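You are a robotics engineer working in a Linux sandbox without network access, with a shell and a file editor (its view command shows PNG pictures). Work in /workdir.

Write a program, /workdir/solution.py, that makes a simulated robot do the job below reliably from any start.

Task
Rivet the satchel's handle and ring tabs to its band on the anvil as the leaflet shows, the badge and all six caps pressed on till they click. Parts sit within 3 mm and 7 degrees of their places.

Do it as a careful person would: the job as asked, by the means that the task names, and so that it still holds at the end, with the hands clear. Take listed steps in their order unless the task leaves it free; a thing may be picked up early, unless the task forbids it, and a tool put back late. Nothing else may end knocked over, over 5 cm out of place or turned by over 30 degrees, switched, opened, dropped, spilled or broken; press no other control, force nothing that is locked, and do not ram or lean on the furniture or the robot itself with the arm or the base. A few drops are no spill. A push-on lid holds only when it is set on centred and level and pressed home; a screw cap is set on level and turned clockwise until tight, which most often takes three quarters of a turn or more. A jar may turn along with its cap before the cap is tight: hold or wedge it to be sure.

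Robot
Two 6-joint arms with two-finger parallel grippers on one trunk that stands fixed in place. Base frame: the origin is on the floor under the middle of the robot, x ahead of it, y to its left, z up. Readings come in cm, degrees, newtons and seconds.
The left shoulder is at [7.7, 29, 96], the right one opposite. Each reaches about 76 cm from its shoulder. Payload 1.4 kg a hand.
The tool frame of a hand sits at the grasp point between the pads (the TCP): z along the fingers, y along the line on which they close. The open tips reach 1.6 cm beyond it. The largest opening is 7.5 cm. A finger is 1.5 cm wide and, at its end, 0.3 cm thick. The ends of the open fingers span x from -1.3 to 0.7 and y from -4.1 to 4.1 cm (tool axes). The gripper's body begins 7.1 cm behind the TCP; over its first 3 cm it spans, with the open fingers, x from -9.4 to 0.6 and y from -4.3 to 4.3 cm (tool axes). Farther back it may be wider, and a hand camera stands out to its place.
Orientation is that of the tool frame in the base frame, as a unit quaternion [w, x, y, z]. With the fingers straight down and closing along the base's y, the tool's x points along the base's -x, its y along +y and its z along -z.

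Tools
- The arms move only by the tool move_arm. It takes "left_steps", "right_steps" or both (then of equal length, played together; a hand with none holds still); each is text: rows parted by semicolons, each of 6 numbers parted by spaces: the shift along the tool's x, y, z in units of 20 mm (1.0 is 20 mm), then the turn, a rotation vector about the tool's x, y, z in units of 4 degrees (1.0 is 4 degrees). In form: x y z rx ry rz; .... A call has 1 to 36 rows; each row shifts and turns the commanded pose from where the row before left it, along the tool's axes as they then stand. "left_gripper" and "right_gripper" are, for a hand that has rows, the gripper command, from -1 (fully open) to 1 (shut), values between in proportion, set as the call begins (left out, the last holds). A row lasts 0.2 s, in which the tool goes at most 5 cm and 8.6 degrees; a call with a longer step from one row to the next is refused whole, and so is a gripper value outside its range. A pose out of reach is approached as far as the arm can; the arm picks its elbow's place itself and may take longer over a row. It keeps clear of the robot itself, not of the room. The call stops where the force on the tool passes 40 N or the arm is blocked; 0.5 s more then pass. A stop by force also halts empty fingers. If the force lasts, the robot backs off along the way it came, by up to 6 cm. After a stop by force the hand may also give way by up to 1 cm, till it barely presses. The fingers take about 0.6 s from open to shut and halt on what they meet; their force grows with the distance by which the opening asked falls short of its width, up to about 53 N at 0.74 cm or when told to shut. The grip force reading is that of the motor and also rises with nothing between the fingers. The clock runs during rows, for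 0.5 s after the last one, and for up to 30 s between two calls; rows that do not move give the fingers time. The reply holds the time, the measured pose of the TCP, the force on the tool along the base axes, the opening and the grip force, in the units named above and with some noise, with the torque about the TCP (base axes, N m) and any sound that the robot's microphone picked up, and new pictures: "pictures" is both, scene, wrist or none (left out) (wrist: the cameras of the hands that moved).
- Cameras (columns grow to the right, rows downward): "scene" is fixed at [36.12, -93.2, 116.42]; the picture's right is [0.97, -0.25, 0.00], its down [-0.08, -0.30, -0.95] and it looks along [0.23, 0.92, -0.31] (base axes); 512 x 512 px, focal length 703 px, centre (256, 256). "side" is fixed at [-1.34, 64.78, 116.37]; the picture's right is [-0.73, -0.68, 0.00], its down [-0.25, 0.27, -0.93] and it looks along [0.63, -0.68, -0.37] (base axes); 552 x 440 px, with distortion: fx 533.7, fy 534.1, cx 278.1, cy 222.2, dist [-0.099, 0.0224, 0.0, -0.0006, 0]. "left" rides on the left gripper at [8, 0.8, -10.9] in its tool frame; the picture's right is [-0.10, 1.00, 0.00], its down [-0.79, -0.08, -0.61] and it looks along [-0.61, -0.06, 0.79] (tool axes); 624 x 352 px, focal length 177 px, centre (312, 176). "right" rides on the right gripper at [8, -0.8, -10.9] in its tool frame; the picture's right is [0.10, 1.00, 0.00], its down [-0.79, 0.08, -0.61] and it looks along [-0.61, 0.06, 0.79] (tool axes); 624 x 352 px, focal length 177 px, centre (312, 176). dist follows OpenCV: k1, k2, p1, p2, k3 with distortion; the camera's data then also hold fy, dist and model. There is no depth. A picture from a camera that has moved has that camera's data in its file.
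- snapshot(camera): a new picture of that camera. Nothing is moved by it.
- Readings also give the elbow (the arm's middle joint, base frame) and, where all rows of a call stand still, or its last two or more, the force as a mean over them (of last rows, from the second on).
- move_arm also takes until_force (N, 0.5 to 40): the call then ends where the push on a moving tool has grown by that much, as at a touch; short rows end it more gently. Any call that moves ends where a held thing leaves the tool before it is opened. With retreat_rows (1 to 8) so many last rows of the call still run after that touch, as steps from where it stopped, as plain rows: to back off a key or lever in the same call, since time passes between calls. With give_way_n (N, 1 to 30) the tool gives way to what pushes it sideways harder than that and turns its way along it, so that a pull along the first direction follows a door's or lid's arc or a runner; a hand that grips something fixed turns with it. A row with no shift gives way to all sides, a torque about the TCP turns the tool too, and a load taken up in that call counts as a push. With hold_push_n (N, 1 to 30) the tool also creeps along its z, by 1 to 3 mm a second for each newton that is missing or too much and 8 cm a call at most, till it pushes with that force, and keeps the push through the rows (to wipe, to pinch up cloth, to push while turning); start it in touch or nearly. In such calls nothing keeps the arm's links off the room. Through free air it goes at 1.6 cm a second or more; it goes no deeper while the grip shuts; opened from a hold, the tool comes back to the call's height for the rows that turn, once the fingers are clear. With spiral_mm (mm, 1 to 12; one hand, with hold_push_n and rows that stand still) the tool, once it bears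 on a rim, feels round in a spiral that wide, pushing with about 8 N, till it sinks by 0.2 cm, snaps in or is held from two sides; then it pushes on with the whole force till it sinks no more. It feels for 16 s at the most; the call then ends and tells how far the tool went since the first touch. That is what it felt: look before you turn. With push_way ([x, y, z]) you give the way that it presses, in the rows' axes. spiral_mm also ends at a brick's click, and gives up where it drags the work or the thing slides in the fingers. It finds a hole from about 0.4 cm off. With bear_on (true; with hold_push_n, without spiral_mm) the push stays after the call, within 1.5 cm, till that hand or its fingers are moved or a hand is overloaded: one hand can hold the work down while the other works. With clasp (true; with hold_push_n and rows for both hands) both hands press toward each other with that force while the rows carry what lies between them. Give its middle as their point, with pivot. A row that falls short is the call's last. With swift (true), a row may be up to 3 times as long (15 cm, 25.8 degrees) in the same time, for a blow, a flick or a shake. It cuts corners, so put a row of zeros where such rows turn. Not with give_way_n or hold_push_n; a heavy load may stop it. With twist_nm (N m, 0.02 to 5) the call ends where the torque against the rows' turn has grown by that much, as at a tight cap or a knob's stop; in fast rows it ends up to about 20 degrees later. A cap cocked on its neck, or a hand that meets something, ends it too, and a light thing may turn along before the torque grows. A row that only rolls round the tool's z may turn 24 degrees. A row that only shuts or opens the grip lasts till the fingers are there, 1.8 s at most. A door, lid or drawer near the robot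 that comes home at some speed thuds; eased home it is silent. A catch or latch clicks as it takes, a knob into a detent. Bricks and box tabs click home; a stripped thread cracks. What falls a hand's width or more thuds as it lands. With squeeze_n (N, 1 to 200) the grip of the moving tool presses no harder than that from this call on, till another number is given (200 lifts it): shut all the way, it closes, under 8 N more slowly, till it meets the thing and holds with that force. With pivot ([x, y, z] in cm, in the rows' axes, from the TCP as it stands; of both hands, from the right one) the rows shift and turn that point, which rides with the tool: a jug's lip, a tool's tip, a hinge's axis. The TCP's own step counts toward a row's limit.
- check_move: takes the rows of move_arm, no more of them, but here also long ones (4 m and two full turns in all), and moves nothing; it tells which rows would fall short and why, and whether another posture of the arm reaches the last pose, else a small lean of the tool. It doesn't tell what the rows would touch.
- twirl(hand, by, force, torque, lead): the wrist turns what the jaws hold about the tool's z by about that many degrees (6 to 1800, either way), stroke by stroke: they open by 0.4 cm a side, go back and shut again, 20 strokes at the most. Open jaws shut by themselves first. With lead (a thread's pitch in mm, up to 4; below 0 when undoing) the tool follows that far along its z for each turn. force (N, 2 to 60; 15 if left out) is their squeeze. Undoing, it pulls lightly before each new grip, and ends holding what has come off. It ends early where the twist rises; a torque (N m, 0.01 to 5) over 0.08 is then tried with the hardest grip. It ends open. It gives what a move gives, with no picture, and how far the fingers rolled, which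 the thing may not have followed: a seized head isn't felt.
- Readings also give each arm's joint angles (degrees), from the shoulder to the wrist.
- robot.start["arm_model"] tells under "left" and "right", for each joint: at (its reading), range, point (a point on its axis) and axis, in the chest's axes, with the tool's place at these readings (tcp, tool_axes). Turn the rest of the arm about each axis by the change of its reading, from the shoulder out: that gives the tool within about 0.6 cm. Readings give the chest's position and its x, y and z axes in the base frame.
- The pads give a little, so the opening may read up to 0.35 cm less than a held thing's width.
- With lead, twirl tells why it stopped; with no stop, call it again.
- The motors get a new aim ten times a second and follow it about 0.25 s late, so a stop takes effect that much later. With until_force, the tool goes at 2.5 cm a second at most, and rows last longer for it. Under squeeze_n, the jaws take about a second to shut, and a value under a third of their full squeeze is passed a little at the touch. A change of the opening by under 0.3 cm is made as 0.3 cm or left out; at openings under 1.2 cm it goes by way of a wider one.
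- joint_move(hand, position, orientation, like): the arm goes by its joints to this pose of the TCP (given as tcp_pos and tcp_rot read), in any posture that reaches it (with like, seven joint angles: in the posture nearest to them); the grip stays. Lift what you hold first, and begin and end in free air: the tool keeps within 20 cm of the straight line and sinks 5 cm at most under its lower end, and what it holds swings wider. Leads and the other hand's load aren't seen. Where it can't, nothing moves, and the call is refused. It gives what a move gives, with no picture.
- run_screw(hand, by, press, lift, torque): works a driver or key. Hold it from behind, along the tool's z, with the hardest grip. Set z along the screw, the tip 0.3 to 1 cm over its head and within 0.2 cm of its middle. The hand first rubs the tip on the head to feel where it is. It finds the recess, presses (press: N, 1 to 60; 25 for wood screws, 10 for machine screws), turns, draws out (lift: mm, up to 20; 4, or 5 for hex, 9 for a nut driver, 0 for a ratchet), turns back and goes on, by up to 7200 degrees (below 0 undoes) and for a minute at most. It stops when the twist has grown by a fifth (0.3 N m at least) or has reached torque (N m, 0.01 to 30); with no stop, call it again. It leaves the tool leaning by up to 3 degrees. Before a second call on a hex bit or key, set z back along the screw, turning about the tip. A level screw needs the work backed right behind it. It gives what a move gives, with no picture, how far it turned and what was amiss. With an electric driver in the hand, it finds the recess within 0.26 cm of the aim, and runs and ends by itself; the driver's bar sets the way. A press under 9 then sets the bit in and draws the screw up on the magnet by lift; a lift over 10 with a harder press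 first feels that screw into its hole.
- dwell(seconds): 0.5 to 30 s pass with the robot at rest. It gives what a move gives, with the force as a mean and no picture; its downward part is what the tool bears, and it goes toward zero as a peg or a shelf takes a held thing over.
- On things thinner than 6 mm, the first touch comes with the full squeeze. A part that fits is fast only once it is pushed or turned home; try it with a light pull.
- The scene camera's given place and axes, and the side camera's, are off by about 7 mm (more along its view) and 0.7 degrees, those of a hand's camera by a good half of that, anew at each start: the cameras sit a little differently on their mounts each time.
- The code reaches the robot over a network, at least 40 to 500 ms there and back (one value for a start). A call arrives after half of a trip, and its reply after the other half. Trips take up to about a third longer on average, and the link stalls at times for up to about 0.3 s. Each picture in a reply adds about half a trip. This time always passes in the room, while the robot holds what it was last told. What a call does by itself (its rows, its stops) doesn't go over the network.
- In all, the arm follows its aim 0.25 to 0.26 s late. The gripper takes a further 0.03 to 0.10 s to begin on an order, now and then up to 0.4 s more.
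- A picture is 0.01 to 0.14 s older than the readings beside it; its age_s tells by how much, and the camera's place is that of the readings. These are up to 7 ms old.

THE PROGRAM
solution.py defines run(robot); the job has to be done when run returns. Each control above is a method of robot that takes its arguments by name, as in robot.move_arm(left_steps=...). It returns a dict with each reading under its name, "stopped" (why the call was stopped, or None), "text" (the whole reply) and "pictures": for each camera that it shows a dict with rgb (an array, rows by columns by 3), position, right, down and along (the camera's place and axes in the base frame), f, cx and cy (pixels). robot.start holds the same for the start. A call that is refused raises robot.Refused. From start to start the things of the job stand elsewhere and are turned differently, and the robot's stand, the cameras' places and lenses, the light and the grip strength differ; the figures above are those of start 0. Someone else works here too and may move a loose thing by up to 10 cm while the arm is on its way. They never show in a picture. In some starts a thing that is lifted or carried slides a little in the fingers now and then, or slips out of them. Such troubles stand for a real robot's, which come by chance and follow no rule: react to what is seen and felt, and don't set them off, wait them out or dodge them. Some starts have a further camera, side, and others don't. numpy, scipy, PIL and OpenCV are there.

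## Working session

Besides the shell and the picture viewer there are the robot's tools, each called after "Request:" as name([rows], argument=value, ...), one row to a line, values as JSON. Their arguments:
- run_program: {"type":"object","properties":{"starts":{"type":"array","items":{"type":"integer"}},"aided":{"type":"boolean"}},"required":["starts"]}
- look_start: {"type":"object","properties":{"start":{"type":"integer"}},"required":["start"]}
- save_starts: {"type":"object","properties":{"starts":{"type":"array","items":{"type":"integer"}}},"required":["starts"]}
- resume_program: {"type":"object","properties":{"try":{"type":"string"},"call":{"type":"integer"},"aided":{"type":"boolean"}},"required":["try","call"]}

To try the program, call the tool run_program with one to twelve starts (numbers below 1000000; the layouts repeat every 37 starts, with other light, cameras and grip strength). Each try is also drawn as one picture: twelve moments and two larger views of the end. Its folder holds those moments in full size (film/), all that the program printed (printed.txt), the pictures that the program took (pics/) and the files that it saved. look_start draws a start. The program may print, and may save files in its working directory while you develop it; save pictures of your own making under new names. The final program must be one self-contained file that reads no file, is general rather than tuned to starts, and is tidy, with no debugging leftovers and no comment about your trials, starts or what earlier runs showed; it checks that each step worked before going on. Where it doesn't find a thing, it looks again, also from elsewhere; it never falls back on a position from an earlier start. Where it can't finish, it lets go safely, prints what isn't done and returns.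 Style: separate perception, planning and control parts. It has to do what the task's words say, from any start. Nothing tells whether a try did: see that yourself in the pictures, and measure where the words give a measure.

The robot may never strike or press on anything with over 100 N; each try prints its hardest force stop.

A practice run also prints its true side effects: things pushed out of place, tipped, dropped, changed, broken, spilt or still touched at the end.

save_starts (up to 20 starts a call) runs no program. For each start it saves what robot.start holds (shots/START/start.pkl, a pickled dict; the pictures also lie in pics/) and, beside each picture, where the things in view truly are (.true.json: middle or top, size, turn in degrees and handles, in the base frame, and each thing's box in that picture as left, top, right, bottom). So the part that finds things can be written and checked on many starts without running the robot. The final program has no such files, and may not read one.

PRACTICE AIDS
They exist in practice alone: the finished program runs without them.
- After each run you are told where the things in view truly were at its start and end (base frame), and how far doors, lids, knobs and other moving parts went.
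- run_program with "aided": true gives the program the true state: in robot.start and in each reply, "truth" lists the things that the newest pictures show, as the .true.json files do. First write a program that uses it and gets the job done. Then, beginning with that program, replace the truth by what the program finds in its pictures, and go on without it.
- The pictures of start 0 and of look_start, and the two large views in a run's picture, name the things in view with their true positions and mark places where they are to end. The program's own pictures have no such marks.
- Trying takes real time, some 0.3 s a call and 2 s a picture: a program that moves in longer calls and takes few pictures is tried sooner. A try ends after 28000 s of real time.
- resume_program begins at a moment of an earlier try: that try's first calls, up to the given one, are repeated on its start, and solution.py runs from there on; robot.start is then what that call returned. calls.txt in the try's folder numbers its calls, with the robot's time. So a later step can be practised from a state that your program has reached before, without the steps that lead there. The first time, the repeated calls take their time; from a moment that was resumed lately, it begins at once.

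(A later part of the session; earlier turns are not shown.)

```bash
cd /workdir && cat src/30_plan.py
```

```text
# =============================================================================================
# Planning
# =============================================================================================

TIP_CORNERS = np.array([-0.52, 0.7])  # the x of the two corners of a finger's tip
ALL_ROUND = range(0, 360, 15)
PRESSING_TILT = 12  # puts the wrist above the fingertips, so that it does not kick aside when a part gives

# The places from which the right hand surveys the table, each with its yaw, tilt and lean; the
# left hand takes their mirror images.
TOUR = [((30, -20, 96), 20, 0, 0), ((40, -10, 92), 10, 0, 0), ((48, -13, 89), 20, 14, 0), ((42, -10, 87), 70, 5, 0),
        ((43, -28, 88), 75, 5, 0), ((36, -18, 90), 30, 0, 24), ((36, -16, 89), 20, 0, -24), ((38, -17, 88), -45, 0, 0),
        ((26, -12, 88), 0, -8, 0), ((28, -30, 88), -10, 0, 0)]
PARKED = ((24, -42, 98), -20, 0, 0)


def station(eye, place, yaw, tilt, lean):
    """A pose that is given for the right hand, for this eye's hand."""
    side = eye.kinematics.sign
    return pointing(np.multiply(place, (1, side, 1)), yaw * side, tilt, lean * side)


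class Slot:
    """The place of one part: along the anvil, above its top, and the slots on whose parts it is
    centred. The badge and the caps stand proud of their places until they are pressed."""

    def __init__(self, shape, along, height, yaws, anchors=()):
        self.shape, self.along, self.yaws, self.anchors = shape, along, yaws, anchors
        self.proud = {BADGE: 0.14, CAP: 0.15}.get(shape, 0)
        self.height = height + self.proud
        self.ends = np.outer((-1, 1), X) * {STRIP: 12.1, BAND: 12.1, HANDLE: 9.6, BADGE: 1.1}.get(shape, 0)
        self.part, self.done = None, False

    def __str__(self):
        return "the %s at %.1f cm from the anvil's middle" % (self.shape.name, self.along)

    def goals(self, scene):
        return [scene.on_anvil(self.along, self.height, yaw) for yaw in self.yaws]

    def home(self, scene, near):
        """The goal that is turned most like a given pose, centred on the anchors as they stand."""
        goal = max(self.goals(scene), key=lambda goal: goal[:3, 0] @ near[:3, 0])
        if not self.anchors:
            return goal
        offsets = np.array([slot.part.place - scene.on_anvil(slot.along)[:3, 3] for slot in self.anchors])
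        levers = np.array([slot.along - self.along for slot in self.anchors])
        turn = np.degrees(levers @ offsets @ scene.anvil.pose[:3, 1] / max(levers @ levers, 1))
        return nudged(goal, np.r_[offsets.mean(0)[:2], 0, 0, 0, turn])


def leaflet_steps():
    """The slots in the order of the leaflet; those of one list are checked together."""
    posts = [Slot(POST, along, -DIMPLE_DEPTH, ALL_ROUND) for along in POST_PLACES]
    on_band = STRIP_THICKNESS + BAND_THICKNESS
    band = Slot(BAND, 0, STRIP_THICKNESS, (0, 180), posts)
    singles = [Slot(STRIP, 0, 0, (0, 180), posts), band, Slot(BADGE, 0, on_band, (0, 180), [band]),
               Slot(TAB, POST_PLACES[5], on_band, [0], posts[5:]), Slot(TAB, POST_PLACES[0], on_band, [180], posts[:1]),
               Slot(HANDLE, 0, on_band, (0, 180), posts[1:5]),
               *(Slot(CAP, post.along, on_band + FOOT_THICKNESS, ALL_ROUND, [post]) for post in posts[::-1])]
    return [posts[:2:-1], posts[:3], *([slot] for slot in singles)]


class Grasp:
    """A pose of the fingers on a part, the width that they hold, and how far they open for it."""

    def __init__(self, fingers, width, opening, cost=0.0):
        self.fingers, self.width, self.opening, self.cost = fingers, width, opening, cost
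        self.point_in_part = apply(fingers, FINGER_END * Z)


def pinch(point, yaw, tilt, pad_x, pad_height=0.0, lean=0.0):
    """The pose of fingers that have this point of their pads at the given point."""
    return pointing(point, yaw, tilt, lean) @ pose((-pad_x, 0, pad_height - FINGER_END))


def corner_drop(pad_x, tilt):
    """How far the lowest corner of tilted fingertips is below this point of their ends."""
    return np.max((TIP_CORNERS - pad_x) * np.sin(np.radians(tilt)))


def pinch_down_to(level, along, yaw, tilt, lean=0.0, pad_x=None):
    """The pose of fingers whose lowest corner is on this level, beside the given x."""
    pad_x = np.interp(tilt, (-15, 5, 35, 50), (0.0, 0.35, 0.35, 0.6)) if pad_x is None else pad_x
    return pinch((along, 0, level + corner_drop(pad_x, tilt)), yaw, tilt, pad_x, 0, lean)


def tilt_cost(tilt, best=5):
    return ((tilt - best) / 30) ** 2 + max(tilt - 45, -20 - tilt, 0) / 3


@functools.cache
def grasps_of(shape):
    """The ways to hold a part for putting it in its place."""
    tilts = np.r_[-34, -30:51:5, 53]
    if shape is POST:
        return [Grasp(pinch_down_to(level, 0, yaw, tilt), 0.36, 1.8, cost + tilt_cost(tilt))
                for yaw in ALL_ROUND for tilt in tilts for level, cost in ((0.75, 0), (1.05, 5))]
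    if shape is CAP:
        return ([Grasp(pinch_down_to(0.14, 0, yaw, tilt), 1.14, 2.3, tilt_cost(tilt, PRESSING_TILT))
                 for yaw in ALL_ROUND for tilt in tilts]
                + [Grasp(pinch_down_to(0.1, 0, yaw, tilt, 0, pad_x), 1.14, 1.9, 3 + tilt_cost(tilt))
                   for yaw in ALL_ROUND for tilt, pad_x in ((20, -0.4), (30, -0.15), (40, 0.05), (50, 0.35))])
    if shape in (STRIP, BAND):
        width = np.ptp(shape.corners[:, 1])
        overhanging = [(-0.45 - 0.03 * abs(lean), lean, abs(lean) / 2) for lean in (0, -7, 7, -14, 14)]
        return [Grasp(pinch_down_to(level, along, yaw, tilt, lean), width, width + 1.4,
                      cost + tilt_cost(tilt) + max(tilt - 30, 0) / 5 + (along / 5) ** 2)
                for yaw in (0, 180) for tilt in tilts[4:-1] for along in np.arange(-11, 11.1)
                for level, lean, cost in [*overhanging, (0.0, 0, 25)]]
    if shape is HANDLE:
        return [Grasp(pinch((0, 0, 4.46), yaw, tilt, 0, 0.9, lean), 1.72, 3.6, tilt_cost(tilt) + (lean / 20) ** 2)
                for yaw in (0, 180) for tilt in tilts for lean in np.arange(-60, 61, 7.5)]
    if shape is TAB:
        return ([Grasp(pinch((RING, 0, 1.7), yaw, tilt, 0.1), 0.34, 1.8, tilt_cost(tilt))
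                 for yaw in (-90, 90) for tilt in tilts]
                + [Grasp(pinch_down_to(0.45, RING, yaw, tilt), 3.0, 4.4, 1 + tilt_cost(tilt))
                   for yaw in (0, 180) for tilt in tilts])
    return [Grasp(pinch_down_to(0.27, 0, yaw, tilt, 0, np.interp(tilt, (-15, 15), (-0.37, 0.55))),
                  width, width + 1.4, cost + tilt_cost(tilt))
            for yaws, width, cost in (((0, 180), 1.76, 0), ((-90, 90), 3.92, 3)) for yaw in yaws for tilt in tilts]


def fallen_grasps(body, turns=(-90, 90)):
    """The ways to hold a fallen post or cap by its head; unless other turns are given, across the
    head, for turning it about its y axis."""
    middle = apply(body.pose, (0, 0, POST_HEAD / 2 if body.shape is POST else 0.42))
    rise = middle[2] - max(apply(body.pose, body.shape.corners)[:, 2].min(), TABLE) - 0.12
    grasps = []
    for turn, tilt in itertools.product(turns, range(-33, 52, 6)):
        pad_x = np.interp(tilt, (-27, 45), (0.05, 0.3))
        pad_height = (rise - corner_drop(pad_x, tilt)) / np.cos(np.radians(tilt))
        fingers = pinch(middle, heading(body.pose[:3, 1]) + turn, tilt, pad_x, pad_height)
        grasps.append(Grasp(inverse(body.pose) @ fingers, 1.12, 2.2, (wrap(turn, 90) / 15) ** 2))
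    return grasps


@functools.cache
def pushes_on(shape):
    """The ways to set the fingertips on the top of a part."""
    top = shape.corners[:, 2].max() * Z
    return [Grasp(pinch(top, yaw, tilt, 0.6), 0.3, 0.3, ((tilt - PRESSING_TILT) / 5) ** 2)
            for yaw in ALL_ROUND for tilt in range(6, 49, 3)]


def clearance(shape, placed, obstacles):
    """The least gap between a shape at a pose and the obstacles, up to 1.5 cm."""
    edges = apply(placed, shape.edges)
    gap = 1.5
    for body in obstacles:
        near = edges[norm(edges - apply(body.pose, body.shape.middle)) < body.shape.radius + 1.5]
        if len(near):
            gap = min(gap, body.shape.distance(apply(inverse(body.pose), near)),
                      shape.distance(apply(inverse(placed) @ body.pose, body.shape.edges)))
    return gap


def clearance_above(shape, placed, obstacles):
    """As clearance, also on the way down to that pose."""
    return min(clearance(shape, shifted(placed, rise * Z), obstacles) for rise in (0, 1.3, 3))


def crowding_at(fingers, opening, obstacles):
    """The cost of bringing the fingers down to a pose among obstacles. They may end close above
    what the part lies on, but need room at their sides."""
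    hand = gripper(round(opening, 1))
    last = clearance(hand, fingers, obstacles)
    if last < -0.15:
        return np.inf
    beside = min(clearance(hand, shifted(fingers, rise * Z), obstacles) for rise in (0.5, 1.5, 3))
    cost = 12 * max(1 - beside / 0.65, 0) ** 2 + 3 * max(1 - last / 0.3, 0) ** 2 + 20 * (min(last, beside) < 0.02)
    return cost if beside > -0.15 else np.inf


class Transfer:
    """One carry of a part: the hand, its grasp, and the poses at which it takes and leaves the part."""

    def __init__(self, eye, grasp, start, goal, cost, crowding):
        self.eye, self.grasp, self.start, self.goal = eye, grasp, start, goal
        self.cost, self.crowding = cost + crowding, crowding  # in all, and of the obstacles at the goal


class Planner:
    """Chooses hands, grasps, stopovers and viewpoints that suit the arms and keep clear of things."""

    FRONT, BACK, LEFT = -20, 19, 34  # how far the table is free, in the frame of the bench

    def __init__(self, scene, eyes):
        self.scene, self.eyes = scene, eyes
        self.mishaps = []  # the poses of the fingers at which something has gone wrong

    def bad_luck(self, fingers):
        """The cost of coming back to where something has gone wrong, turned in the same way."""
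        twists = [twist_between(mishap, fingers) for mishap in self.mishaps]
        return 4 * sum(norm(twist[:2]) < 2 and abs(twist[2]) < 4 and norm(twist[3:]) < 20 for twist in twists)

    def strain(self, eye, fingers):
        """How awkward each of these poses is for the arm; infinite where it is out of reach."""
        kinematics, corners = eye.kinematics, gripper(2.0).outermost
        heights = fingers[..., 2, :3] @ corners.T + fingers[..., 2, 3:] - TABLE
        free = np.all(heights > np.interp(FINGER_END - corners[:, 2], (0, 6), (-0.15, 0.45)), -1)
        fingers, costs = fingers[free], np.where(free, 0.0, np.inf)
        for rise in (0, 2.5):
            joints = kinematics.joints(shifted(fingers, rise * Z - eye.errors[16:])) - eye.errors[:6]
            room = kinematics.margins(joints) - [5, 5, 7, 4, 4, 4]
            tight = np.maximum(1 - room / [15, 15, 49, 15, 15, 15], 0) ** 2 @ [1, 1, 3.8, 1, 1, 1]
            folded = np.sum(np.maximum((joints[:, [0, 2]] - [60, 135]) / 12, 0) ** 2, -1)
            gap = kinematics.trunk_gap(shifted(fingers, rise * Z))
            near_trunk = 4 * np.maximum(1 - gap / 4, 0) ** 2
            costs[free] += np.where((room.min(-1) > 0) & (gap > 0.5), tight + folded + near_trunk, np.inf)
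        fingers = inverse(self.scene.bench) @ fingers
        x, y, z = np.moveaxis(fingers[:, :3, :3] @ corners.T + fingers[:, :3, 3:], 1, 0)
        costs[free] += 2 * np.maximum(x - self.BACK - 0.3 * z, 0).max(-1) + 0.2 * np.maximum(y - self.LEFT - z, 0).max(-1)
        return costs

    def strains(self, eye, places, holds, place_costs=0):
        """The strain of each hold on a part at each of these poses."""
        batches = np.array_split(np.reshape(places, (-1, 1, 4, 4)), len(places) * len(holds) // 5000 + 1)
        return np.vstack([self.strain(eye, batch @ holds) for batch in batches]) + np.reshape(place_costs, (-1, 1))

    def transfers(self, start, goals, grasps, obstacles, goal_costs=0):
        """Yields the ways to carry a part from start to one of the goals, about the best first."""
        crowdings = {}

        def crowding(fingers, opening):
            key = opening, fingers.round(2).tobytes()
            if key not in crowdings:
                crowdings[key] = crowding_at(fingers, opening, obstacles) + self.bad_luck(fingers)
            return crowdings[key]

        @functools.cache
        def blindness(eye, grasp):
            cameras = [shifted(start @ grasp.fingers @ inverse(eye.grip), rise * Z)[:3, 3] for rise in (1.2, 3)]
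            spot = apply(start, [grasp.point_in_part])
            return sum(3 * any(body.shape.hides(body.pose, camera, spot, 0.3)[0] for body in obstacles
                               if body.shape in (HANDLE, TAB, ANVIL, BADGE, BAND, STRIP)) for camera in cameras)

        options = []
        holds = np.array([grasp.fingers for grasp in grasps])
        for eye in self.eyes:
            costs = self.strain(eye, start @ holds) + [grasp.cost for grasp in grasps]
            usable = np.flatnonzero(np.isfinite(costs))
            costs = costs[usable] + self.strains(eye, goals, holds[usable], goal_costs)
            options += [(costs[k, j], eye, grasps[usable[j]], goals[k]) for k, j in np.argwhere(np.isfinite(costs))]
        options.sort(key=lambda option: option[0])
        waiting = []
        for cost, eye, grasp, goal in options:
            while waiting and waiting[-1].cost <= cost:
                yield waiting.pop()
            cost += crowding(start @ grasp.fingers, grasp.opening)
            at_goal = crowding(goal @ grasp.fingers, grasp.width + 0.3) if np.isfinite(cost) else np.inf
            if np.isfinite(at_goal):
                waiting.append(Transfer(eye, grasp, start, goal, cost + blindness(eye, grasp), at_goal))
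                waiting.sort(key=lambda transfer: -transfer.cost)
        yield from reversed(waiting)

    def prospects(self, starts, goals, grasps, goal_costs=0):
        """The cost of the best transfer from each of the starts, leaving obstacles aside."""
        holds = np.array([grasp.fingers for grasp in grasps])
        return np.min([(self.strains(eye, starts, holds) + [grasp.cost for grasp in grasps]
                        + self.strains(eye, goals, holds, goal_costs).min(0, initial=np.inf)).min(1)
                       for eye in self.eyes], 0)

    def free_spots(self, body, count=6):
        """Places on the bare table in front of the anvil, apart from each other, with the most room round them."""
        spots = apply(self.scene.bench, [(-x, y, 0) for x in range(6, 17, 2) for y in range(-18, 19, 2)])
        others = np.vstack([apply(other.pose, other.shape.edges) for other in self.scene.standing(body)])
        room = np.array([min(norm((others - spot)[:, :2]).min(), 6) for spot in spots]) - 0.01 * norm(spots - body.place)
        chosen = []
        for _ in range(count):
            chosen.append(spots[room.argmax()])
            room[norm(spots - chosen[-1]) < 7] = -np.inf
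        return chosen

    def rests(self, body, tilts=(0,), drops=(0,)):
        """Poses in which a part can be let go, and their costs, which grow from tilt to tilt: on the
        bare table or, for the long flat parts, across the block, where their ends can be taken again."""
        poses, costs = [], []
        blocks = [other for other in self.scene.fixtures if other.shape is BLOCK and body.shape in (STRIP, BAND)]
        others = self.scene.standing(body, *blocks)
        flats = ([block.pose @ pose((0, y, BLOCK_TOP), yaw * Z)
                  for block in blocks for y in (0, -4, 4) for yaw in (0, -15, 15, 180, 165, 195)]
                 or [pose(spot, yaw * Z) for spot in self.free_spots(body) for yaw in ALL_ROUND])
        for flat in flats:
            front = apply(inverse(self.scene.bench) @ flat, body.shape.corners)[:, 0].min()
            gap = clearance(body.shape, flat, others)
            if gap > 0.15 if blocks else gap > 1.0 and front > self.FRONT:
                for tilt, drop in itertools.product(tilts, drops):
                    turn = pose(turn=tilt * Y)
                    poses.append(flat @ shifted(turn, (drop - apply(turn, body.shape.corners)[:, 2].min()) * Z))
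                    costs.append(0.5 * tilts.index(tilt) ** 2 + 3 * drop)
        return poses, costs

    def deliveries(self, body, goals):
        """Yields the ways to carry an upright part straight to one of the goals."""
        return self.transfers(body.pose, goals, grasps_of(body.shape), self.scene.standing(body))

    def stopovers(self, body, goals):
        """Yields the ways to carry a part to a place from which it gets to one of the goals more easily."""
        rests, _ = self.rests(body)
        grasps = grasps_of(body.shape)
        return self.transfers(body.pose, rests, grasps, self.scene.standing(body), self.prospects(rests, goals, grasps))

    def returns(self, body, start, grasps):
        """Yields the ways to put a part back where it came from, or else on the bare table."""
        rests, costs = self.rests(body)
        return self.transfers(start, [body.berth, *rests], grasps, self.scene.standing(body), [-3, *costs])

    def rightings(self, body, detour_cost):
        """Yields the ways to turn a fallen post or cap onto its base or, if it stands on its top,
        onto its side, and the ways to lay it where that is done more easily."""
        tilt, obstacles = tilt_of(body.pose), self.scene.standing(body)
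        rests, costs = self.rests(body, (90, 96, 99, 102) if tilt > 140 else (0, 12, 24, 34), (0.05, 0.25, 0.6))
        spins = [Body(body.shape, body.pose @ pose(turn=spin * Z)) for spin in (range(0, 180, 15) if tilt > 170 else [0])]
        options = [self.transfers(spun.pose, rests, fallen_grasps(spun), obstacles, costs) for spun in spins]
        layings, _ = self.rests(body, [tilt], [0.05])
        grasps = fallen_grasps(body, range(0, 360, 18) if body.shape is CAP else (-90, 90, -70, 70, -110, 110))
        detours = self.prospects(layings, rests, fallen_grasps(body), costs) + detour_cost
        return heapq.merge(*options, self.transfers(body.pose, layings, grasps, obstacles, detours), key=lambda t: t.cost)

    def access(self, body, obstacles):
        """The cost of taking an upright part up and setting it down again among these obstacles."""
        return next((transfer.cost for transfer in self.transfers(body.pose, [body.pose], grasps_of(body.shape), obstacles)),
                    np.inf)

    def needs_moving(self, body, finished):
        """Whether a tab or cap lies where the bodies of the finished work would cover it or wall it
        in, or has fallen and so needs room all round."""
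        spots = abs(apply(inverse(self.scene.anvil.pose) @ body.pose, body.shape.edges))[:, :2]
        if np.all(spots < (15.5, 3.0), 1).any() or tilt_of(body.pose) > 35:
            return True
        fixtures = self.scene.fixtures
        return body.shape is CAP and self.access(body, fixtures + finished) > max(self.access(body, fixtures) + 6, 12)

    def sweep_places(self):
        """Places from whose near views the whole table round the anvil is seen."""
        return [apply(self.scene.bench, (x, y, 0)) for x, y in (
            (-12, 22), (10, 22), (10, 8), (-12, 8), (-12, -8), (10, -8), (10, -24), (-12, -24))]

    def lookout(self, place):
        """The point over a place at which to look so that the hand keeps above whatever may be there."""
        height = 5.5 if self.scene.lacks_tall() else 1.5
        return np.r_[place[:2], max(TABLE + height, level_at(place, self.scene.supports()) + 0.5)]

    def view_poses(self, eye, place, apart_from, along, extra_cost):
        """Yields poses from which a camera sees a place closely, from other sides than the given
        views, and rather along this direction."""
        stances = list(itertools.product(ALL_ROUND, range(-20, 51, 10), (-6, -2, 1.5, 3.5, 6), (0, 4)))
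        poses = np.array([pose(place, yaw * Z) @ pointing((beyond, 0, 4.6 - 0.02 * tilt + rise), 0, tilt)
                          for yaw, tilt, beyond, rise in stances])
        cameras = poses @ inverse(eye.grip)
        sights = place - cameras[:, :3, 3]
        costs = extra_cost + self.strain(eye, poses) + (norm(sights) / 9) ** 2 + 4 * unit(sights)[:, 2] ** 2
        costs += [0.3 * max(-tilt, tilt - 40, 0) + max(-beyond, 0) for _, tilt, beyond, _ in stances]
        costs -= 20 * unit(sights) @ along
        costs[dot(unit(sights), cameras[:, :3, 2]) < 0.82] = np.inf
        for view in apart_from:
            costs += 8 * np.maximum(unit(sights * [1, 1, 0]) @ unit((place - view.camera[:3, 3]) * [1, 1, 0]), 0) ** 2
        obstacles = self.scene.standing()
        for k in np.argsort(costs):
            if np.isfinite(costs[k]) and clearance_above(LOOKING_HAND, poses[k], obstacles) > 1.2:
                yield costs[k], eye, poses[k]
```

```bash
cd /workdir && cat src/22_parts.py src/24_scene.py src/25_scene.py src/26_survey.py
```

```text
# The things of the job, each with its origin in the middle of its underside.
POST_PLACES = np.array([-12.1, -9.6, -7.5, 7.5, 9.6, 12.1])  # along the anvil
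ANVIL_PLATE, ANVIL_TOP, BLOCK_TOP, RACK_TOP, STAND_TOP = 0.8, 2.6, 1.2, 2.0, 1.4
DIMPLE_DEPTH, POST_HEAD, POST_LENGTH, PIN_LENGTH = 0.2, 0.15, 1.55, 0.3
STRIP_THICKNESS, BAND_THICKNESS, FOOT_THICKNESS = 0.15, 0.3, 0.35
RING = 1.58  # from a tab's hole, which is its origin, to its ring

ANVIL = Shape("anvil", [
    Piece(prism(rectangle(14.87, 3.19, 0.1), 0, 0.6), DARK),
    Piece(prism(rectangle(14.09, 1.12), 0.6, 2.5)),
    Piece(prism(rectangle(14.09, 1.12, 0.15), 2.5), LIGHT, solid=False),
    *(Piece(prism(circle(0.36, x, y), 0.9), LIGHT, solid=False) for x in (-13.6, 13.6) for y in (-2.2, 2.2))])
BLOCK = Shape("rivet block", [Piece(prism(rectangle(6, 8, 0.2), 0, BLOCK_TOP), RED)])
RACK = Shape("rack", [
    Piece(prism(rectangle(8.9, 6.5), 0, 0.55), RED),
    *(Piece(prism(rectangle(0.45, 6.2) + (x, 0), 0.55, RACK_TOP), ANY) for x in (-5.55, 5.55))])
STAND = Shape("badge stand", [
    Piece(prism(rectangle(2.41, 1.81), 0, 0.37), RED), Piece(prism(rectangle(0.6, 0.5), 0.37, STAND_TOP))])
STRIP = Shape("strip", [
    Piece(prism(rectangle(13.4, 1.39, 0.6), 0, STRIP_THICKNESS), ANY),
    *holes(POST_PLACES, 0.285, STRIP_THICKNESS, ANY)])
BAND = Shape("band", [
    Piece(prism(rectangle(14.2, 2.03, 1.05), 0, BAND_THICKNESS), TAN),
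    *holes(POST_PLACES, 0.28, BAND_THICKNESS, DARK), *holes((-1.1, 1.1), 0.2, BAND_THICKNESS, DARK)])
BADGE = Shape("badge", [
    Piece(np.vstack([prism(circle(1, count=24) * (1.98, 0.89), 0, 0.38), prism(circle(1, count=24) * (1.7, 0.7), 0.55)])),
    Piece(prism(circle(1, count=4) * (1.33, 0.525), 0.56), DARK, solid=False),
    *(Piece(prism(circle(0.12, x, count=6), -PIN_LENGTH, 0)) for x in (-1.1, 1.1))])
POST = Shape("post", [
    Piece(turned((0.53, 0), (0.53, POST_HEAD)), GOLD),
    Piece(turned((0.18, 0.05), (0.18, 1.36), (0.11, POST_LENGTH)), GOLD)])
CAP = Shape("cap", [Piece(turned((0.57, 0), (0.57, 0.65), (0.48, 0.8), (0.3, 0.89), (0.05, 0.93)), GOLD)])
ROUND = (POST, CAP)


def handle_pieces():
    run = np.linspace(-1, 1, 15)
    swell = np.cos(run * np.pi / 2)
    path = np.c_[6.26 * run + 0.49 * np.sin(run * np.pi), 4.46 * swell]
    feet = [Piece(prism(rectangle(2.49, 1.17, 0.6) + (x, 0), 0, FOOT_THICKNESS), BROWN) for x in (-8.09, 8.09)]
    return [*feet, *holes(POST_PLACES[1:5], 0.28, FOOT_THICKNESS, ANY), *tube(path, 0.475 + 0.385 * swell, BROWN)]


def tab_pieces():
    bow = np.radians(np.linspace(0, 180, 9))
    path = np.vstack([(1.33, 0.41), np.c_[1.33 * np.cos(bow), 1.53 + 1.3 * np.sin(bow)], (-1.33, 0.41)])
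    ring = [Piece(apply(pose(RING * X, 90 * Z), piece.corners), GOLD) for piece in tube(path, [0.17] * 11, GOLD)]
    roll = Piece(apply(pose((RING, 0, 0.43), 90 * X), prism(circle(0.43), -1, 1)), BROWN)
    plate = Piece(prism(rectangle(1.26, 1.0, 0.4) + (0.34, 0), 0, FOOT_THICKNESS), BROWN)
    return [plate, *holes([0], 0.28, FOOT_THICKNESS, ANY), roll, *ring]


TALL = HANDLE, TAB = Shape("handle", handle_pieces()), Shape("ring tab", tab_pieces())


@functools.cache
def gripper(opening, with_camera=True):
    """The gripper in the tool frame."""
    body = list(itertools.product((-9.4, 1.0), (-4.6, 4.6), (-7.1, -16)))
    camera = list(itertools.product((7.6, 10.0), (-2.0, 2.0), (-10.4, -13.6)))
    return Shape("gripper", [Piece(corners) for corners in finger_solids(opening) + [body] + [camera] * with_camera])


def filled(hand):
    """A gripper with the room between its fingers counted as part of it."""
    *fingers, body, camera = hand.pieces
    return Shape(hand.name, [Piece(np.vstack([a.corners, b.corners])) for a, b in zip(fingers[::2], fingers[1::2])]
                 + [body, camera])


LOOKING = 5.0  # the opening of a hand that only looks
LOOKING_HAND = filled(gripper(LOOKING))


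def fit_fingers(eye, views):
    """Finds where the fingers are in the camera's axes, from their dark outlines."""
    fingers = Body(None, np.eye(4), [0.4] * 3 + [0.25] * 3)
    fingers.holder = eye
    for reach in (10, 6, 3, 2, 1.5):
        sightings = []
        for view in views:
            view.clear = np.ones_like(view.clear)
            fingers.shape = Shape("fingers", [Piece(solid, DARK) for solid in finger_solids(view.opening)[:4]])
            sightings.append(trace(view, fingers, reach))
            sightings[-1].noise = np.where(sightings[-1].points[:, 2] > -3, sightings[-1].noise, np.inf)
        adjust(sightings, [fingers], tolerance=reach / 2.5)
    eye.grip = eye.grip @ fingers.pose
    for view in views:
        view.update()
        view.balance()


class Scene:
    """What is known to be where: fixtures, loose parts, and the parts already in their places."""

    def __init__(self):
        self.anvil = None
        self.fixtures, self.loose, self.placed = [], [], []
        self.hints = []  # places where a missing part may be
        self.ghosts = {}  # posts and caps that a close look has not borne out, with their scores

    @property
    def bench(self):
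        """The frame of the table: under the anvil's middle, x away from the front edge, y along the anvil."""
        return self.anvil.pose @ pose(turn=-90 * Z)

    def bodies(self, *excepted):
        return [body for body in self.fixtures + self.loose + self.placed if body not in excepted]

    def standing(self, *excepted):
        return [body for body in self.bodies(*excepted) if body.holder is None]

    def supports(self):
        """The things on which a small part may lie."""
        return [self.anvil] + [body for body in self.standing() if body.shape in (BLOCK, RACK, STRIP, BAND)]

    def top(self):
        """The height that nothing on the table reaches, also if a large part has gone astray."""
        return max(TABLE + (8 if self.lacks_tall() else 4), *(body.top for body in self.standing()))

    def lacks_tall(self):
        return any(self.missing(shape) for shape in (HANDLE, STRIP, BAND))

    def count(self, *shapes):
        return sum(body.shape in shapes for body in self.loose + self.placed)

    def missing(self, shape):
        return max(LARGE_PARTS.get(shape, [len(POST_PLACES)])[0] - self.count(shape), 0)

    def complete(self):
        return not any(self.missing(shape) for shape in (*LARGE_PARTS, *ROUND))

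    def doubtful(self):
        """The posts and caps that need a close look: all but the clear, upright posts."""
        return [body for body in self.loose if body.certainty < (
            0.8 if body.shape is POST and tilt_of(body.pose) < 35 and self.count(POST) <= len(POST_PLACES) else np.inf)]

    def forget(self, body):
        for bodies in (self.loose, self.placed):
            if body in bodies:
                bodies.remove(body)

    def on_anvil(self, along=0.0, height=0.0, yaw=0.0):
        return self.anvil.pose @ pose((along, 0, ANVIL_TOP + height), yaw * Z)


class Watch:
    """The views of one approach, fitted together with everything that they show."""

    def __init__(self, scene, unsure=()):
        self.scene, self.views, self.sightings = scene, [], []
        self.free = scene.standing(scene.anvil, *unsure)
        for body in self.free:
            body.expect((0.12, 0.12, 0, 0, 0, 0 if body.shape in ROUND else 0.4))

    def add(self, view):
        blockers = self.scene.bodies()
        shown = [self.scene.anvil] + [
            body for body in self.free if body.holder is None and (
                body.shape.radius > 5 or view.shows(body.place) and view.scale(body.place) > 5.5)]
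        self.views.append(view)
        for reach in (3, 2, 1.5):
            fresh = [trace(view, body, reach, blockers) for body in shown]
            fresh = [s for s in fresh if np.isfinite(s.noise).sum() > max(0.4 * len(s.points), 2)]
            shown = [sighting.body for sighting in fresh]
            seen = [body for body in self.free if any(s.body is body for s in self.sightings + fresh)]
            adjust(self.sightings + fresh, seen, self.views, tolerance=reach / 2.5)
        self.sightings += fresh
        for body in seen:
            if body not in self.scene.placed:
                body.pose = body.guess
        return view


FLAT = (1, 1, 0, 0, 0, 4)  # the spread of a thing that stands on a known level

# How many there are of each of the larger parts, and the levels on which to look for them,
# each with the thing that can hold a part there.
ON_TABLE, ON_BLOCK, ON_RACK = (0, None), (BLOCK_TOP, BLOCK), (RACK_TOP, RACK)
LARGE_PARTS = {BAND: (1, [ON_RACK, ON_TABLE, ON_BLOCK]), STRIP: (1, [ON_RACK, ON_TABLE, ON_BLOCK]),
               HANDLE: (1, [ON_TABLE]), BADGE: (1, [(STAND_TOP, STAND), ON_TABLE, (ANVIL_TOP + 0.6, BAND)]),
               TAB: (2, [ON_TABLE, ON_BLOCK])}

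# The least sum of pattern score and outline match at which a thing counts as found.
MERITS = {ANVIL: 1.0, BLOCK: 1.2, BAND: 1.3, STRIP: 1.1, HANDLE: 1.0, BADGE: 1.3, TAB: 1.1}


def find_large(plan, shape, levels, scene):
    """The thing of this shape that the plan shows best, besides the known ones; None if there is none."""
    for level, holder in levels:
        stands = [body for body in scene.fixtures + scene.placed if body.shape is holder]
        if holder in (BLOCK, BAND) and not stands:
            continue
        known = [body for body in scene.standing(*scene.fixtures) if body.top > TABLE + level + 0.1]
        merits = {}
        for score, guess in plan.search(shape, level, 3, known, stands):
            if score > 0.2 and (shape is not BADGE or plan.is_ours(guess[:3, 3])):
                body = Body(shape, guess, FLAT)
                merits[body] = score + refine(body, plan.views, scene.bodies(), (4, 3, 2))
        print('  cand', shape.name, level, [(b.place[:2].round(), round(float(m), 2)) for b, m in merits.items()])  #D
        if merits and max(merits.values()) > MERITS[shape]:
            return max(merits, key=merits.get)
        scene.hints += [body.place for body in merits if merits[body] > MERITS[shape] - 0.15]
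    return None


def find_stand(body, views, scene):
    """Adds the rack or stand on which a part was found, if it is not known yet."""
    shape, height, sides = {BADGE: (STAND, STAND_TOP, [0]), BAND: (RACK, RACK_TOP, [-3.25, 3.25])}[body.shape]
    if body.place[2] > TABLE + 1 and all(other.shape is not shape for other in scene.fixtures):
        stands = [Body(shape, body.pose @ pose((0, side, -height)), FLAT) for side in sides]
        scene.fixtures.append(max(stands, key=lambda stand: refine(stand, views, scene.bodies(), (4, 3, 2))))


def find_missing_parts(scene, plan):
    for shape, (_, levels) in LARGE_PARTS.items():
        for _ in range(scene.missing(shape)):
            for body in filter(None, [find_large(plan, shape, levels, scene)]):
                scene.loose.append(body)
                if shape in (BADGE, BAND):
                    find_stand(body, plan.views, scene)


def find_missing_rivets(scene, plan):
    missing = scene.missing(POST) + scene.missing(CAP)
    if missing:
        known = [body for body in (*scene.standing(), *scene.ghosts) if body.shape in ROUND]
        blockers = [body for body in scene.standing() if body.shape not in ROUND]
        scene.loose += find_rivets(plan, scene.supports(), blockers, known)[:missing]


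def calibrate_on(bodies, views, blockers, reaches, marks=(), spots=()):
    """Fits the eyes' errors, the views and the bodies together."""
    eyes = list({view.eye: 0 for view in views})
    for reach in reaches:
        outlines = [trace(view, body, reach, blockers, noise=1) for view in views for body in bodies
                    if body.shape.radius > 5 or view.shows(body.place) and view.scale(body.place) > 6]
        adjust([*spots, *outlines], [*bodies, *marks], views, eyes, tolerance=reach / 3)


def read_scene(views):
    """Calibrates the eyes on the views of a first survey, and finds the larger things on the table."""
    scene = Scene()
    for eye in {view.eye: 0 for view in views}:
        fit_fingers(eye, [view for view in views if view.eye is eye])
    marks, spots = calibrate_on_spots(views)
    scene.anvil = find_large(Plan(views, pose(TABLE * Z), (), 0.25, (22, -36), (76, 42)), ANVIL, [ON_TABLE], scene)
    if scene.anvil is None:
        raise Trouble("the anvil is not to be seen")
    scene.fixtures.append(scene.anvil)
    for view in views:
        view.eye.bench = scene.bench
        view.balance()
    calibrate_on([scene.anvil], views, [], (3, 2, 1.5), marks, spots)
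    plan = Plan(views, scene.bench, [scene.anvil])
    scene.fixtures += filter(None, [find_large(plan, BLOCK, [ON_TABLE], scene)])
    find_missing_parts(scene, plan)
    calibrate_on([body for body in scene.bodies() if body.shape.radius > 5 and body.shape is not RACK],
                 views, scene.bodies(), (2, 1.5), marks, spots)
    for body in scene.loose:
        refine(body, views, scene.bodies(), (2, 1.5))
    return scene


def recalibrate(scene, views):
    """Improves the eyes' errors with everything that has been found since the first survey."""
    bodies = [body for body in scene.bodies() if body.shape not in (RACK, STAND) and tilt_of(body.pose) < 5]
    for body in bodies:
        body.expect((1, 1, 0, 0, 0, 0 if body.shape in ROUND else 4))
    calibrate_on(bodies, views, scene.bodies(), (2, 1.5))


# How far a part that was put in its place may be from there: across, up and tilted.
LEEWAY = {POST: (0.25, 0.3, 8.5), CAP: (0.25, 0.2, 14), BADGE: (0.16, 0.2, 12), TAB: (0.25, 0.3, 7),
          STRIP: (0.5, 0.55, 8), BAND: (0.4, 0.45, 6), HANDLE: (0.4, 0.45, 6)}
YAW_LEEWAY = 4.5


def measure(body, home, views, blockers):
    """Fits the pose of a part that should be at home; tells whether it is there at all."""
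    tilt = {POST: 15, CAP: 10, BADGE: 10, TAB: 5}.get(body.shape, 3)
    spread = (0.3, 0.3, 0.1 if body.shape is POST else 0.3, tilt, tilt, 0 if body.shape in ROUND else tilt)
    match = refine_from([shifted(home, height * Z) for height in (0, 0.5, 1.0)], body, views, blockers, spread, 0.6)
    body.match = match  #D
    doubtful = body.shape is BADGE or body.shape is POST and not sits_well(body, home, [0 * Z])
    return match > (0.62 if body.shape is BADGE else 0.5 if doubtful else 0.33)


def sits_well(body, home, ends):
    """Whether a part is near enough to its home, also at these ends of it."""
    across, up, tilt = LEEWAY[body.shape]
    misses = apply(body.pose, ends) - apply(home, ends)
    return (norm(misses[:, :2]).max() < across and misses[:, 2].max() < up and tilt_of(body.pose) < tilt
            and (body.shape in ROUND or abs(twist_between(home, body.pose)[5]) < YAW_LEEWAY))


def measure_level(body, home, views, blockers):
    """Fits the pose of a part that is known to have the height and tilt of its home, if it shows well."""
    body.pose = levelled(body.pose, home)
    body.expect((0.2, 0.2, 0, 0, 0, 0 if body.shape in ROUND else 2))
    if refine(body, views, blockers, (2, 1.5)) < 0.35:
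        body.pose = body.guess


def gleams(post, views):
    """Whether the upper half of a standing post is gold in all the views that show it well."""
    shaft = post.place + np.outer(np.linspace(0.65, 1.25, 5), Z)
    for view in views:
        if view.shows(shaft).all() and view.scale(post.place) > 8:
            asides = np.outer(np.linspace(-0.25, 0.25, 11), unit(np.cross(post.place - view.camera[:3, 3], Z)))
            print('  gleam %.2f' % view.values("gold", view.project(shaft + asides[:, None])).mean(1).max(), end='')  #D
            if view.values("gold", view.project(shaft + asides[:, None])).mean(1).max() < 0.2:
                return False
    return True
```

```bash
cd /workdir && cat src/40_arm.py src/21_shapes.py
```

```text
# =============================================================================================
# Control
# =============================================================================================


class Arm:
    """Moves one arm. Targets are true poses of the fingers; aims are poses as the motors read them."""

    COMPLIANCE = np.array([0.65, 0.65, 0.67, 4.9, 4.7, 4.7])  # degrees per N m
    BACKLASH = np.array([0.11, 0, 0, 0, 0, 0])  # of the joints that no weight holds to one side

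    def __init__(self, robot, hand):
        self.robot, self.hand = robot, hand
        self.eye = Eye(hand, robot.start)
        self.kinematics = self.eye.kinematics
        self.drift = np.zeros(6)  # the slack of the joints in the latest picture
        self.joints = self.kinematics.joints(read_tool(robot.start, hand))
        self.snaps = 0
        self.note(robot.start)
        self.aim = self.kinematics.tool(self.joints)
        self.lead = np.eye(4)  # from the aim, as it is counted here, to what the motors are really told

    def note(self, reply):
        self.reply = reply
        motors = self.kinematics.joints(read_tool(reply, self.hand))
        self.eye.lash = np.clip(self.joints - motors, -self.BACKLASH, self.BACKLASH)
        self.joints = motors + self.eye.lash
        self.opening = reply[self.hand + "_grip_width"]
        self.force = np.array(reply.get(self.hand + "_mean force", reply[self.hand + "_ft_force"]))
        self.snaps += any(line.startswith("heard") and ("snap" in line or "click" in line)
                          for line in reply.get("text", "").splitlines())

    @property
    def fingers(self):
        return self.eye.fingers(self.joints + self.drift)

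    def command(self, target):
        """The aim at which an arm without friction would have its fingers at the target."""
        return self.kinematics.tool(self.eye.joints_for(target) - self.drift)

    def row(self, aim):
        """The row that takes the aim there, rounded as the robot rounds it."""
        step = inverse(self.aim) @ aim
        shift, turn = step[:3, 3].round(2), turn_of(step).round(2)
        if max(norm(shift), norm(turn)) < 0.025:
            return "0 0 0 0 0 0"
        self.aim = self.aim @ pose(shift, turn)
        return " ".join("%g" % value for value in np.r_[shift / 2, turn / 4])

    def play(self, aims, rest=2, opening=None, look=False, **options):
        """Plays the aims, one a row, and rests for some rows; tells whether all were played."""
        aims = [*aims, *[aims[-1] if aims else self.aim] * rest]
        if opening is not None:
            options[self.hand + "_gripper"] = float(np.clip(1 - opening / 3.75, -1, 1))
        for first in range(0, len(aims), 36):
            if look and first + 36 >= len(aims):
                options["pictures"] = "wrist"
            start = self.aim
            options[self.hand + "_steps"] = ";".join(self.row(aim) for aim in aims[first:first + 36])
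            try:
                self.note(self.robot.move_arm(**options))
            except self.robot.Refused as refusal:
                self.aim = start
                raise Trouble("a move was refused: %s" % refusal)
            if self.reply["stopped"] or "out of reach" in self.reply["text"]:
                self.aim = self.kinematics.tool(self.joints)
                if self.reply["stopped"]:  # the motors are now told just this pose
                    self.aim = inverse(self.lead) @ self.aim
                return False
        return True

    def recount(self, twist):
        """Counts the aim as lying elsewhere by this twist, so that later moves end less far by it."""
        aim = nudged(self.aim, twist)
        self.lead, self.aim = self.lead @ self.aim @ inverse(aim), aim

    def follow(self, gain):
        """Counts the aim as being nearer to where the arm is, so that later moves make up for its lag."""
        self.recount(gain * twist_between(self.aim, self.kinematics.tool(self.joints)))

    def line(self, start, end, pace=1.0):
        """Aims that lead from start to end in a straight line; pace is in cm a row."""
        twist = twist_between(start, end)
        count = int(max(norm(twist[:3]) / pace, norm(twist[3:]) / 7.5)) + 1
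        return [nudged(start, twist * (k + 1) / count) for k in range(count)]

    def raised(self, aim, floor, corners):
        """The aim lifted until these corners of the tool frame are above the floor, drawn in if
        that is out of reach, and kept off the trunk."""
        lowest = apply(self.eye.fingers(self.kinematics.joints(aim)), corners)[:, 2].min()
        aim = shifted(aim, max(floor - lowest, 0) * Z)
        inward = unit((self.kinematics.base - aim[:3, 3]) * [1, 1, 0])
        for _ in range(40):
            if self.kinematics.joints(aim)[2] < 30:
                aim = shifted(aim, 0.25 * inward)
            elif self.kinematics.trunk_gap(aim) < 2:
                aim = shifted(aim, (0.25, 0, 0.15))
            else:
                break
        return aim

    def route(self, start, end, floor, corners):
        """Aims that lead up, across with all joints turning evenly, and down."""
        twist = twist_between(start, end)
        if norm(twist[:2]) < 1.5 and norm(twist[3:]) < 8:
            return self.line(start, end)
        first, last = self.kinematics.joints(start), self.kinematics.joints(end)
        count = int(max(norm(twist[:3]) / 3, norm(twist[3:]) / 6, abs(last - first).max() / 6)) + 2
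        across = [self.raised(self.kinematics.tool(joints), floor, corners) for joints in np.linspace(first, last, count)]
        aims = self.line(start, across[0], 2.0) + across[:1]
        for aim in across[1:] + across[-1:]:
            aims += self.line(aims[-1], aim, 4.5)
        return aims + self.line(aims[-1], end, 1.5)

    def travel(self, target, floor, corners, **options):
        """Goes to the target by way of the floor; the fingers open or shut only once they are up there."""
        up = self.raised(self.aim, floor, corners)
        if abs(options.get("opening", self.opening) - self.opening) > 0.5 and up[2, 3] > self.aim[2, 3] + 1:
            self.play(self.line(self.aim, up, 2.0), rest=0)
        if not self.play(self.route(self.aim, self.command(target), floor, corners), **options):
            print('TRAVEL', said(self))  #D
            raise Trouble("the %s arm was stopped on its way" % self.hand)

    def can_travel(self, targets, floor, corners):
        """Whether the robot would let the arm travel to these targets, one after the other."""
        start, rows = self.aim, []
        for target in targets:
            aims = self.route(self.aim, self.command(target), floor, corners)
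            rows += [self.row(aims[k]) for k in np.unique(np.linspace(0, len(aims) - 1, 14).round().astype(int))]
        self.aim = start
        text = self.robot.check_move(**{self.hand + "_steps": ";".join(rows)})["text"]
        if "short" in text: print('  refused', self.hand, text[:150])  #D
        return "short" not in text

    def reach(self, target, gain=0.0, pace=0.5, **options):
        """Goes straight to the target, making up for this share of the present lag."""
        self.follow(gain)
        return self.play(self.line(self.aim, self.command(target), pace), **options)

    def settle(self, target, across, height=0.08, tries=8):
        """Shifts about until the fingertips are near their place at the target, or meet something;
        returns how far they are from there."""
        for attempt in range(tries + 1):
            error = apply(self.fingers, FINGER_END * Z) - apply(target, FINGER_END * Z)
            slack = 1 + 0.1 * attempt
            near = norm(error[:2]) < across * slack and abs(error[2]) < height * slack
            if near or attempt == tries or norm(self.force) > 7:
                return norm(error)
            self.reach(target, 0.5)

    def lift(self, height):
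        """Goes up, and also forward if the trunk is in the way."""
        if not self.play(self.line(self.aim, shifted(self.aim, height * Z), 0.5)) and "body" in self.reply["text"]:
            self.play(self.line(self.aim, shifted(self.aim, (5, 0, height)), 0.5))

    def grip(self, opening, squeeze=200, **options):
        """Shuts or opens the fingers and gives them time."""
        self.play([], rest=8 if opening == 0 else 4, opening=opening, squeeze_n=squeeze, **options)

    def pushing(self, target, point, force):
        """The aim at which the fingers stay at the target while they push down on a point."""
        joints = self.eye.joints_for(target) - self.drift
        _, axes, pivots = self.kinematics.chain(joints)
        torques = np.cross(axes, point - self.eye.errors[16:] - pivots) @ (-0.01 * force * Z)
        return self.kinematics.tool(joints + self.COMPLIANCE * torques)

    def touch(self, target, point, force, clear=0.3, **options):
        """Hops onto the target and leans lightly on a point there. The aim hops much higher than
        the fingers do, as friction holds them back both ways. Tells whether that went smoothly."""
        top, above, down = (self.command(shifted(target, height * Z)) for height in (clear + 1.1, clear, 0))
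        rise = shifted(self.aim, max(top[2, 3] - self.aim[2, 3], 0) * Z)
        return self.play([*self.line(self.aim, rise, 0.8), *self.line(rise, top, 0.5), *self.line(top, above, 0.6),
                          *self.line(above, down, 0.2), *self.line(down, self.pushing(target, point, force), 0.3)],
                         **options)

    def press(self, target, point, force):
        """Leans on a point, pushes briefly with this force and eases off; tells whether it snapped."""
        snaps, aims = self.snaps, [self.aim]
        for each in (*np.arange(3, min(force, 20), 3), force, force, force / 2, force / 4, 2):
            aims += self.line(aims[-1], self.pushing(target, point, each), 3.5)
        self.play(aims[1:], squeeze_n=200)
        print('   press', force, self.fingers[:3, 3] - target[:3, 3], self.force, said(self))  #D
        return self.snaps > snaps

    def allow_for(self, error):
        """Makes later moves end less far by this twist, as far as it is level and small."""
        limits = np.array([0.2, 0.2, 0, 0, 0, 0.6])
        self.recount(np.clip(error, -limits, limits))

    def view(self):
        if self.hand not in self.reply["pictures"]:
            self.play([], rest=1, look=True)
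        return View(self.eye, self.reply)


# A look names a channel, whether it is high (1), low (-1) or just different (0) inside an
# outline, and whether stitches run beside that.
Look = collections.namedtuple("Look", "channel sign stitched", defaults=[False])
LIGHT, DARK, GOLD, RED, ANY = Look("grey", 1), Look("grey", -1), Look("brass", 1), Look("red", 1), Look("rgb", 0)
BROWN, TAN = Look("grey", -1, True), Look("red", 1, True)


class Piece:
    """A convex piece of a shape; one with no look only hides things."""

    def __init__(self, corners, look=None, solid=True):
        self.corners, self.look = np.array(corners, float), look
        self.planes = np.unique(ConvexHull(self.corners).equations.round(6), axis=0) if solid else None

    def crossed(self, origin, points, margin):
        """How far along each sight line (1 is at the point) it enters the piece; inf if never."""
        gap = -(self.planes[:, :3] @ origin + self.planes[:, 3] - margin)
        rate = (points - origin) @ self.planes[:, :3].T
        share = gap / np.where(abs(rate) < 1e-9, 1e-9, rate)
        enter = np.where(rate <= -1e-9, share, 0).max(1)
        return np.where(enter < np.where(rate > -1e-9, share, np.inf).min(1), enter, np.inf)


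def prism(outline, *levels):
    return np.vstack([np.c_[outline, np.full(len(outline), level)] for level in levels])


def circle(radius, x=0.0, y=0.0, count=16):
    angles = np.arange(count) * 2 * np.pi / count
    return np.c_[np.cos(angles), np.sin(angles)] * radius + [x, y]


def rectangle(half_length, half_width, corner=0.0):
    signs = np.array([(1, 1), (-1, 1), (-1, -1), (1, -1)])
    centres = signs * [half_length - corner, half_width - corner]
    return np.vstack([circle(corner, *centre, count=16 if corner else 1) for centre in centres])


def turned(*profile):
    """The corners of a round piece, from (radius, height) pairs."""
    return np.vstack([prism(circle(radius), level) for radius, level in profile])


def outer_frame(view, body):
    return view.fingers @ body.pose if body.holder is view.eye else body.pose


def hidden(view, points, blockers, margin=0.0):
    """Which of the points lie behind one of the bodies."""
    result, origin = np.zeros(len(points), bool), view.camera[:3, 3]
    for blocker in blockers:
        if blocker.holder in (None, view.eye):
            result |= blocker.shape.hides(outer_frame(view, blocker), origin, points, margin)
    return result


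def outline_samples(view, body, blockers=(), spacing=2.0):
    """Yields each look with the visible points of its outlines, their pixels and outward normals."""
    placed = outer_frame(view, body)
    to_camera = inverse(view.camera) @ placed
    origin = inverse(to_camera)[:3, 3]
    margin = 1.0 / view.scale(placed[:3, 3])
    blockers = [blocker for blocker in blockers if blocker is not body]
    for piece in body.shape.pieces:
        corners = np.maximum(piece.corners, (-np.inf, -np.inf, body.sunk))
        seen = apply(to_camera, corners)
        if piece.look is None or seen[:, 2].min() < 1.5:
            continue
        order = hull(view.pixels(seen))
        corners, seen = corners[order], seen[order]
        sides = np.roll(view.pixels(seen), -1, 0) - view.pixels(seen)
        lengths = np.maximum(norm(sides), 1e-6)
        count = int(np.clip(lengths.sum() / spacing, 10, 700))
        run = (np.arange(count) + 0.5) / count * lengths.sum()
        side = np.searchsorted(np.cumsum(lengths), run)
        after = (side + 1) % len(corners)
        share = 1 - (np.cumsum(lengths)[side] - run) / lengths[side]
        share = share * seen[side, 2] / (share * seen[side, 2] + (1 - share) * seen[after, 2])
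        points = corners[side] + share[:, None] * (corners[after] - corners[side])
        normals = unit(sides[side])[:, ::-1] * [1, -1]
        pixels = view.pixels(apply(to_camera, points))
        keep = np.all([sample(view.clear, pixels + step * normals, cv2.INTER_NEAREST) for step in (-2, 2)], 0)
        if piece.look == GOLD and norm(placed[:3, 3] - view.fingers[:3, 3]) < 6:
            hand = Body(gripper(round(view.opening, 1), False), view.fingers)
            beside = (pixels + step * normals for step in (-0.5, 1.8))
            depths = apply(to_camera, points)[:, 2:] + 0.3
            keep = ~np.any([hidden(view, view.camera[:3, 3] + view.rays(spots) * depths, [hand], 0.03)
                            for spots in beside], 0)
        for other in body.shape.solids:
            if other is not piece and keep.any():
                if other.look == piece.look and piece.planes is not None:
                    keep &= np.isinf(other.crossed(origin, points, 0.5 * margin))
                else:
                    keep &= other.crossed(origin, points, -0.02) > 0.995
        if keep.any():
            nearer = points + 0.4 * unit(origin - points)
            keep &= ~hidden(view, apply(placed, nearer), blockers, min(margin, 0.12))
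        if keep.any():
            yield piece.look, points[keep], pixels[keep], normals[keep]


def contrast(look, inside, outside):
    """How strongly pairs of samples of a channel show an outline with this look."""
    return np.maximum(look.sign * (inside - outside), 0) if look.sign else norm(inside - outside) / np.sqrt(3)


def trace(view, body, reach=2.0, blockers=(), noise=0.6):
    """Finds the body's outlines within about reach pixels of where its pose puts them."""
    steps = np.arange(-np.ceil(reach + 2.5), np.ceil(reach + 2.5) + 0.1, 0.5)
    found = [(np.zeros((0, 3)), np.zeros((0, 2)), np.zeros((0, 2)), np.zeros(0))]
    for look, points, pixels, normals in outline_samples(view, body, blockers):
        spots = pixels[:, None] + steps[:, None] * normals[:, None]
        sideways = normals[:, None, ::-1] * [0.7, -0.7]
        profile = sum(view.values(look.channel, spots + k * sideways, look.stitched) for k in (-1, 0, 1)) / 3
        change = contrast(look, profile[:, :-3], profile[:, 3:])
        offsets = (steps[:-3] + steps[3:]) / 2
        peak = np.argmax(change * np.exp(-0.5 * (offsets / reach) ** 2) * (abs(offsets) <= reach + 0.5), 1)
        near = abs(offsets - offsets[peak, None]) <= 1.6
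        strength = np.max(change * near, 1) + 1e-6
        weight = np.maximum(change - 0.5 * strength[:, None], 0) * near + 1e-9
        shift = weight @ offsets / weight.sum(1)
        found.append((points, normals, pixels + shift[:, None] * normals,
                      np.where(strength > 0.04, noise * np.hypot(1, 0.08 / strength), np.inf)))
    return Sighting(view, body, *map(np.concatenate, zip(*found)))


def match_of(sightings):
    """The share of the outlines that was found where the body's pose puts them."""
    return sum(sighting.hits().sum() for sighting in sightings) / max(sum(len(s.points) for s in sightings), 8)


def belies(view, body, blockers, enough):
    """Whether a view should show enough points of the body's outlines, and most are not there."""
    sighting = trace(view, body, 1.5, blockers)
    print('  belies', len(sighting.points), '%.2f' % match_of([sighting]))  #D
    return len(sighting.points) > enough and match_of([sighting]) < 0.4


def least_match(sightings, body):
    """As match_of, but of the outlines that fix the body along its x or its y, whichever do worse."""
    weights = np.vstack([(sighting.linearise()[2][:, :3] @ body.pose[:3, :2]) ** 2 for sighting in sightings])
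    hits = np.concatenate([sighting.hits() for sighting in sightings])
    return np.min(hits @ weights / np.maximum(weights.sum(0), 1e-9))


def edge_points(corners, spacing=0.3):
    """Points along the edges of a convex piece."""
    solid = ConvexHull(corners)
    points = [corners[solid.vertices]]
    for face, (triangle, neighbours) in enumerate(zip(solid.simplices, solid.neighbors)):
        for opposite, other in enumerate(neighbours):
            if face < other and solid.equations[face, :3] @ solid.equations[other, :3] < 0.999:
                start, end = corners[np.delete(triangle, opposite)]
                points.append(np.linspace(start, end, int(norm(end - start) / spacing) + 2)[1:-1])
    points = np.vstack(points)
    return points[np.unique((points / (0.7 * spacing)).round(), axis=0, return_index=True)[1]]


class Shape:
    """The convex pieces of a kind of thing, in its own frame."""

    def __init__(self, name, pieces):
        self.name, self.pieces = name, pieces
        self.solids = [piece for piece in pieces if piece.planes is not None]
        self.corners = np.vstack([piece.corners for piece in pieces])
        self.outermost = self.corners[ConvexHull(self.corners).vertices]
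        self.middle = (self.corners.min(0) + self.corners.max(0)) / 2
        self.radius = norm(self.corners - self.middle).max()
        self.edges = np.vstack([edge_points(piece.corners) for piece in self.solids])

    def hides(self, placed, origin, points, margin):
        """Which of the points lie behind the shape at this pose, as seen from the origin."""
        start, ends = apply(inverse(placed), origin), apply(inverse(placed), points)
        if norm(np.cross(unit(ends - start), self.middle - start)).min() > self.radius + margin:
            return np.zeros(len(points), bool)
        return np.any([piece.crossed(start, ends, margin) < 1 for piece in self.solids], 0)

    def distance(self, points):
        """Roughly how far the nearest of the points is from the shape; below zero inside it."""
        points = points[np.all((points > self.corners.min(0) - 1.5) & (points < self.corners.max(0) + 1.5), 1)]
        return min((points @ piece.planes[:, :3].T + piece.planes[:, 3]).max(1).min(initial=1.5)
                   for piece in self.solids)


def holes(places, radius, level, look):
    return [Piece(prism(circle(radius, x), level), look, solid=False) for x in places]


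def tube(path, radii, look):
    """A bent tube along a path in the x-z plane."""
    normals = unit(np.gradient(path, axis=0, edge_order=2)) @ [[0, 0, 1], [-1, 0, 0]]
    rings = [(x, 0, z) + circle(radius, count=12) @ [Y, normal]
             for (x, z), normal, radius in zip(path, normals, radii)]
    return [Piece(np.vstack(pair), look) for pair in zip(rings, rings[1:])]
```

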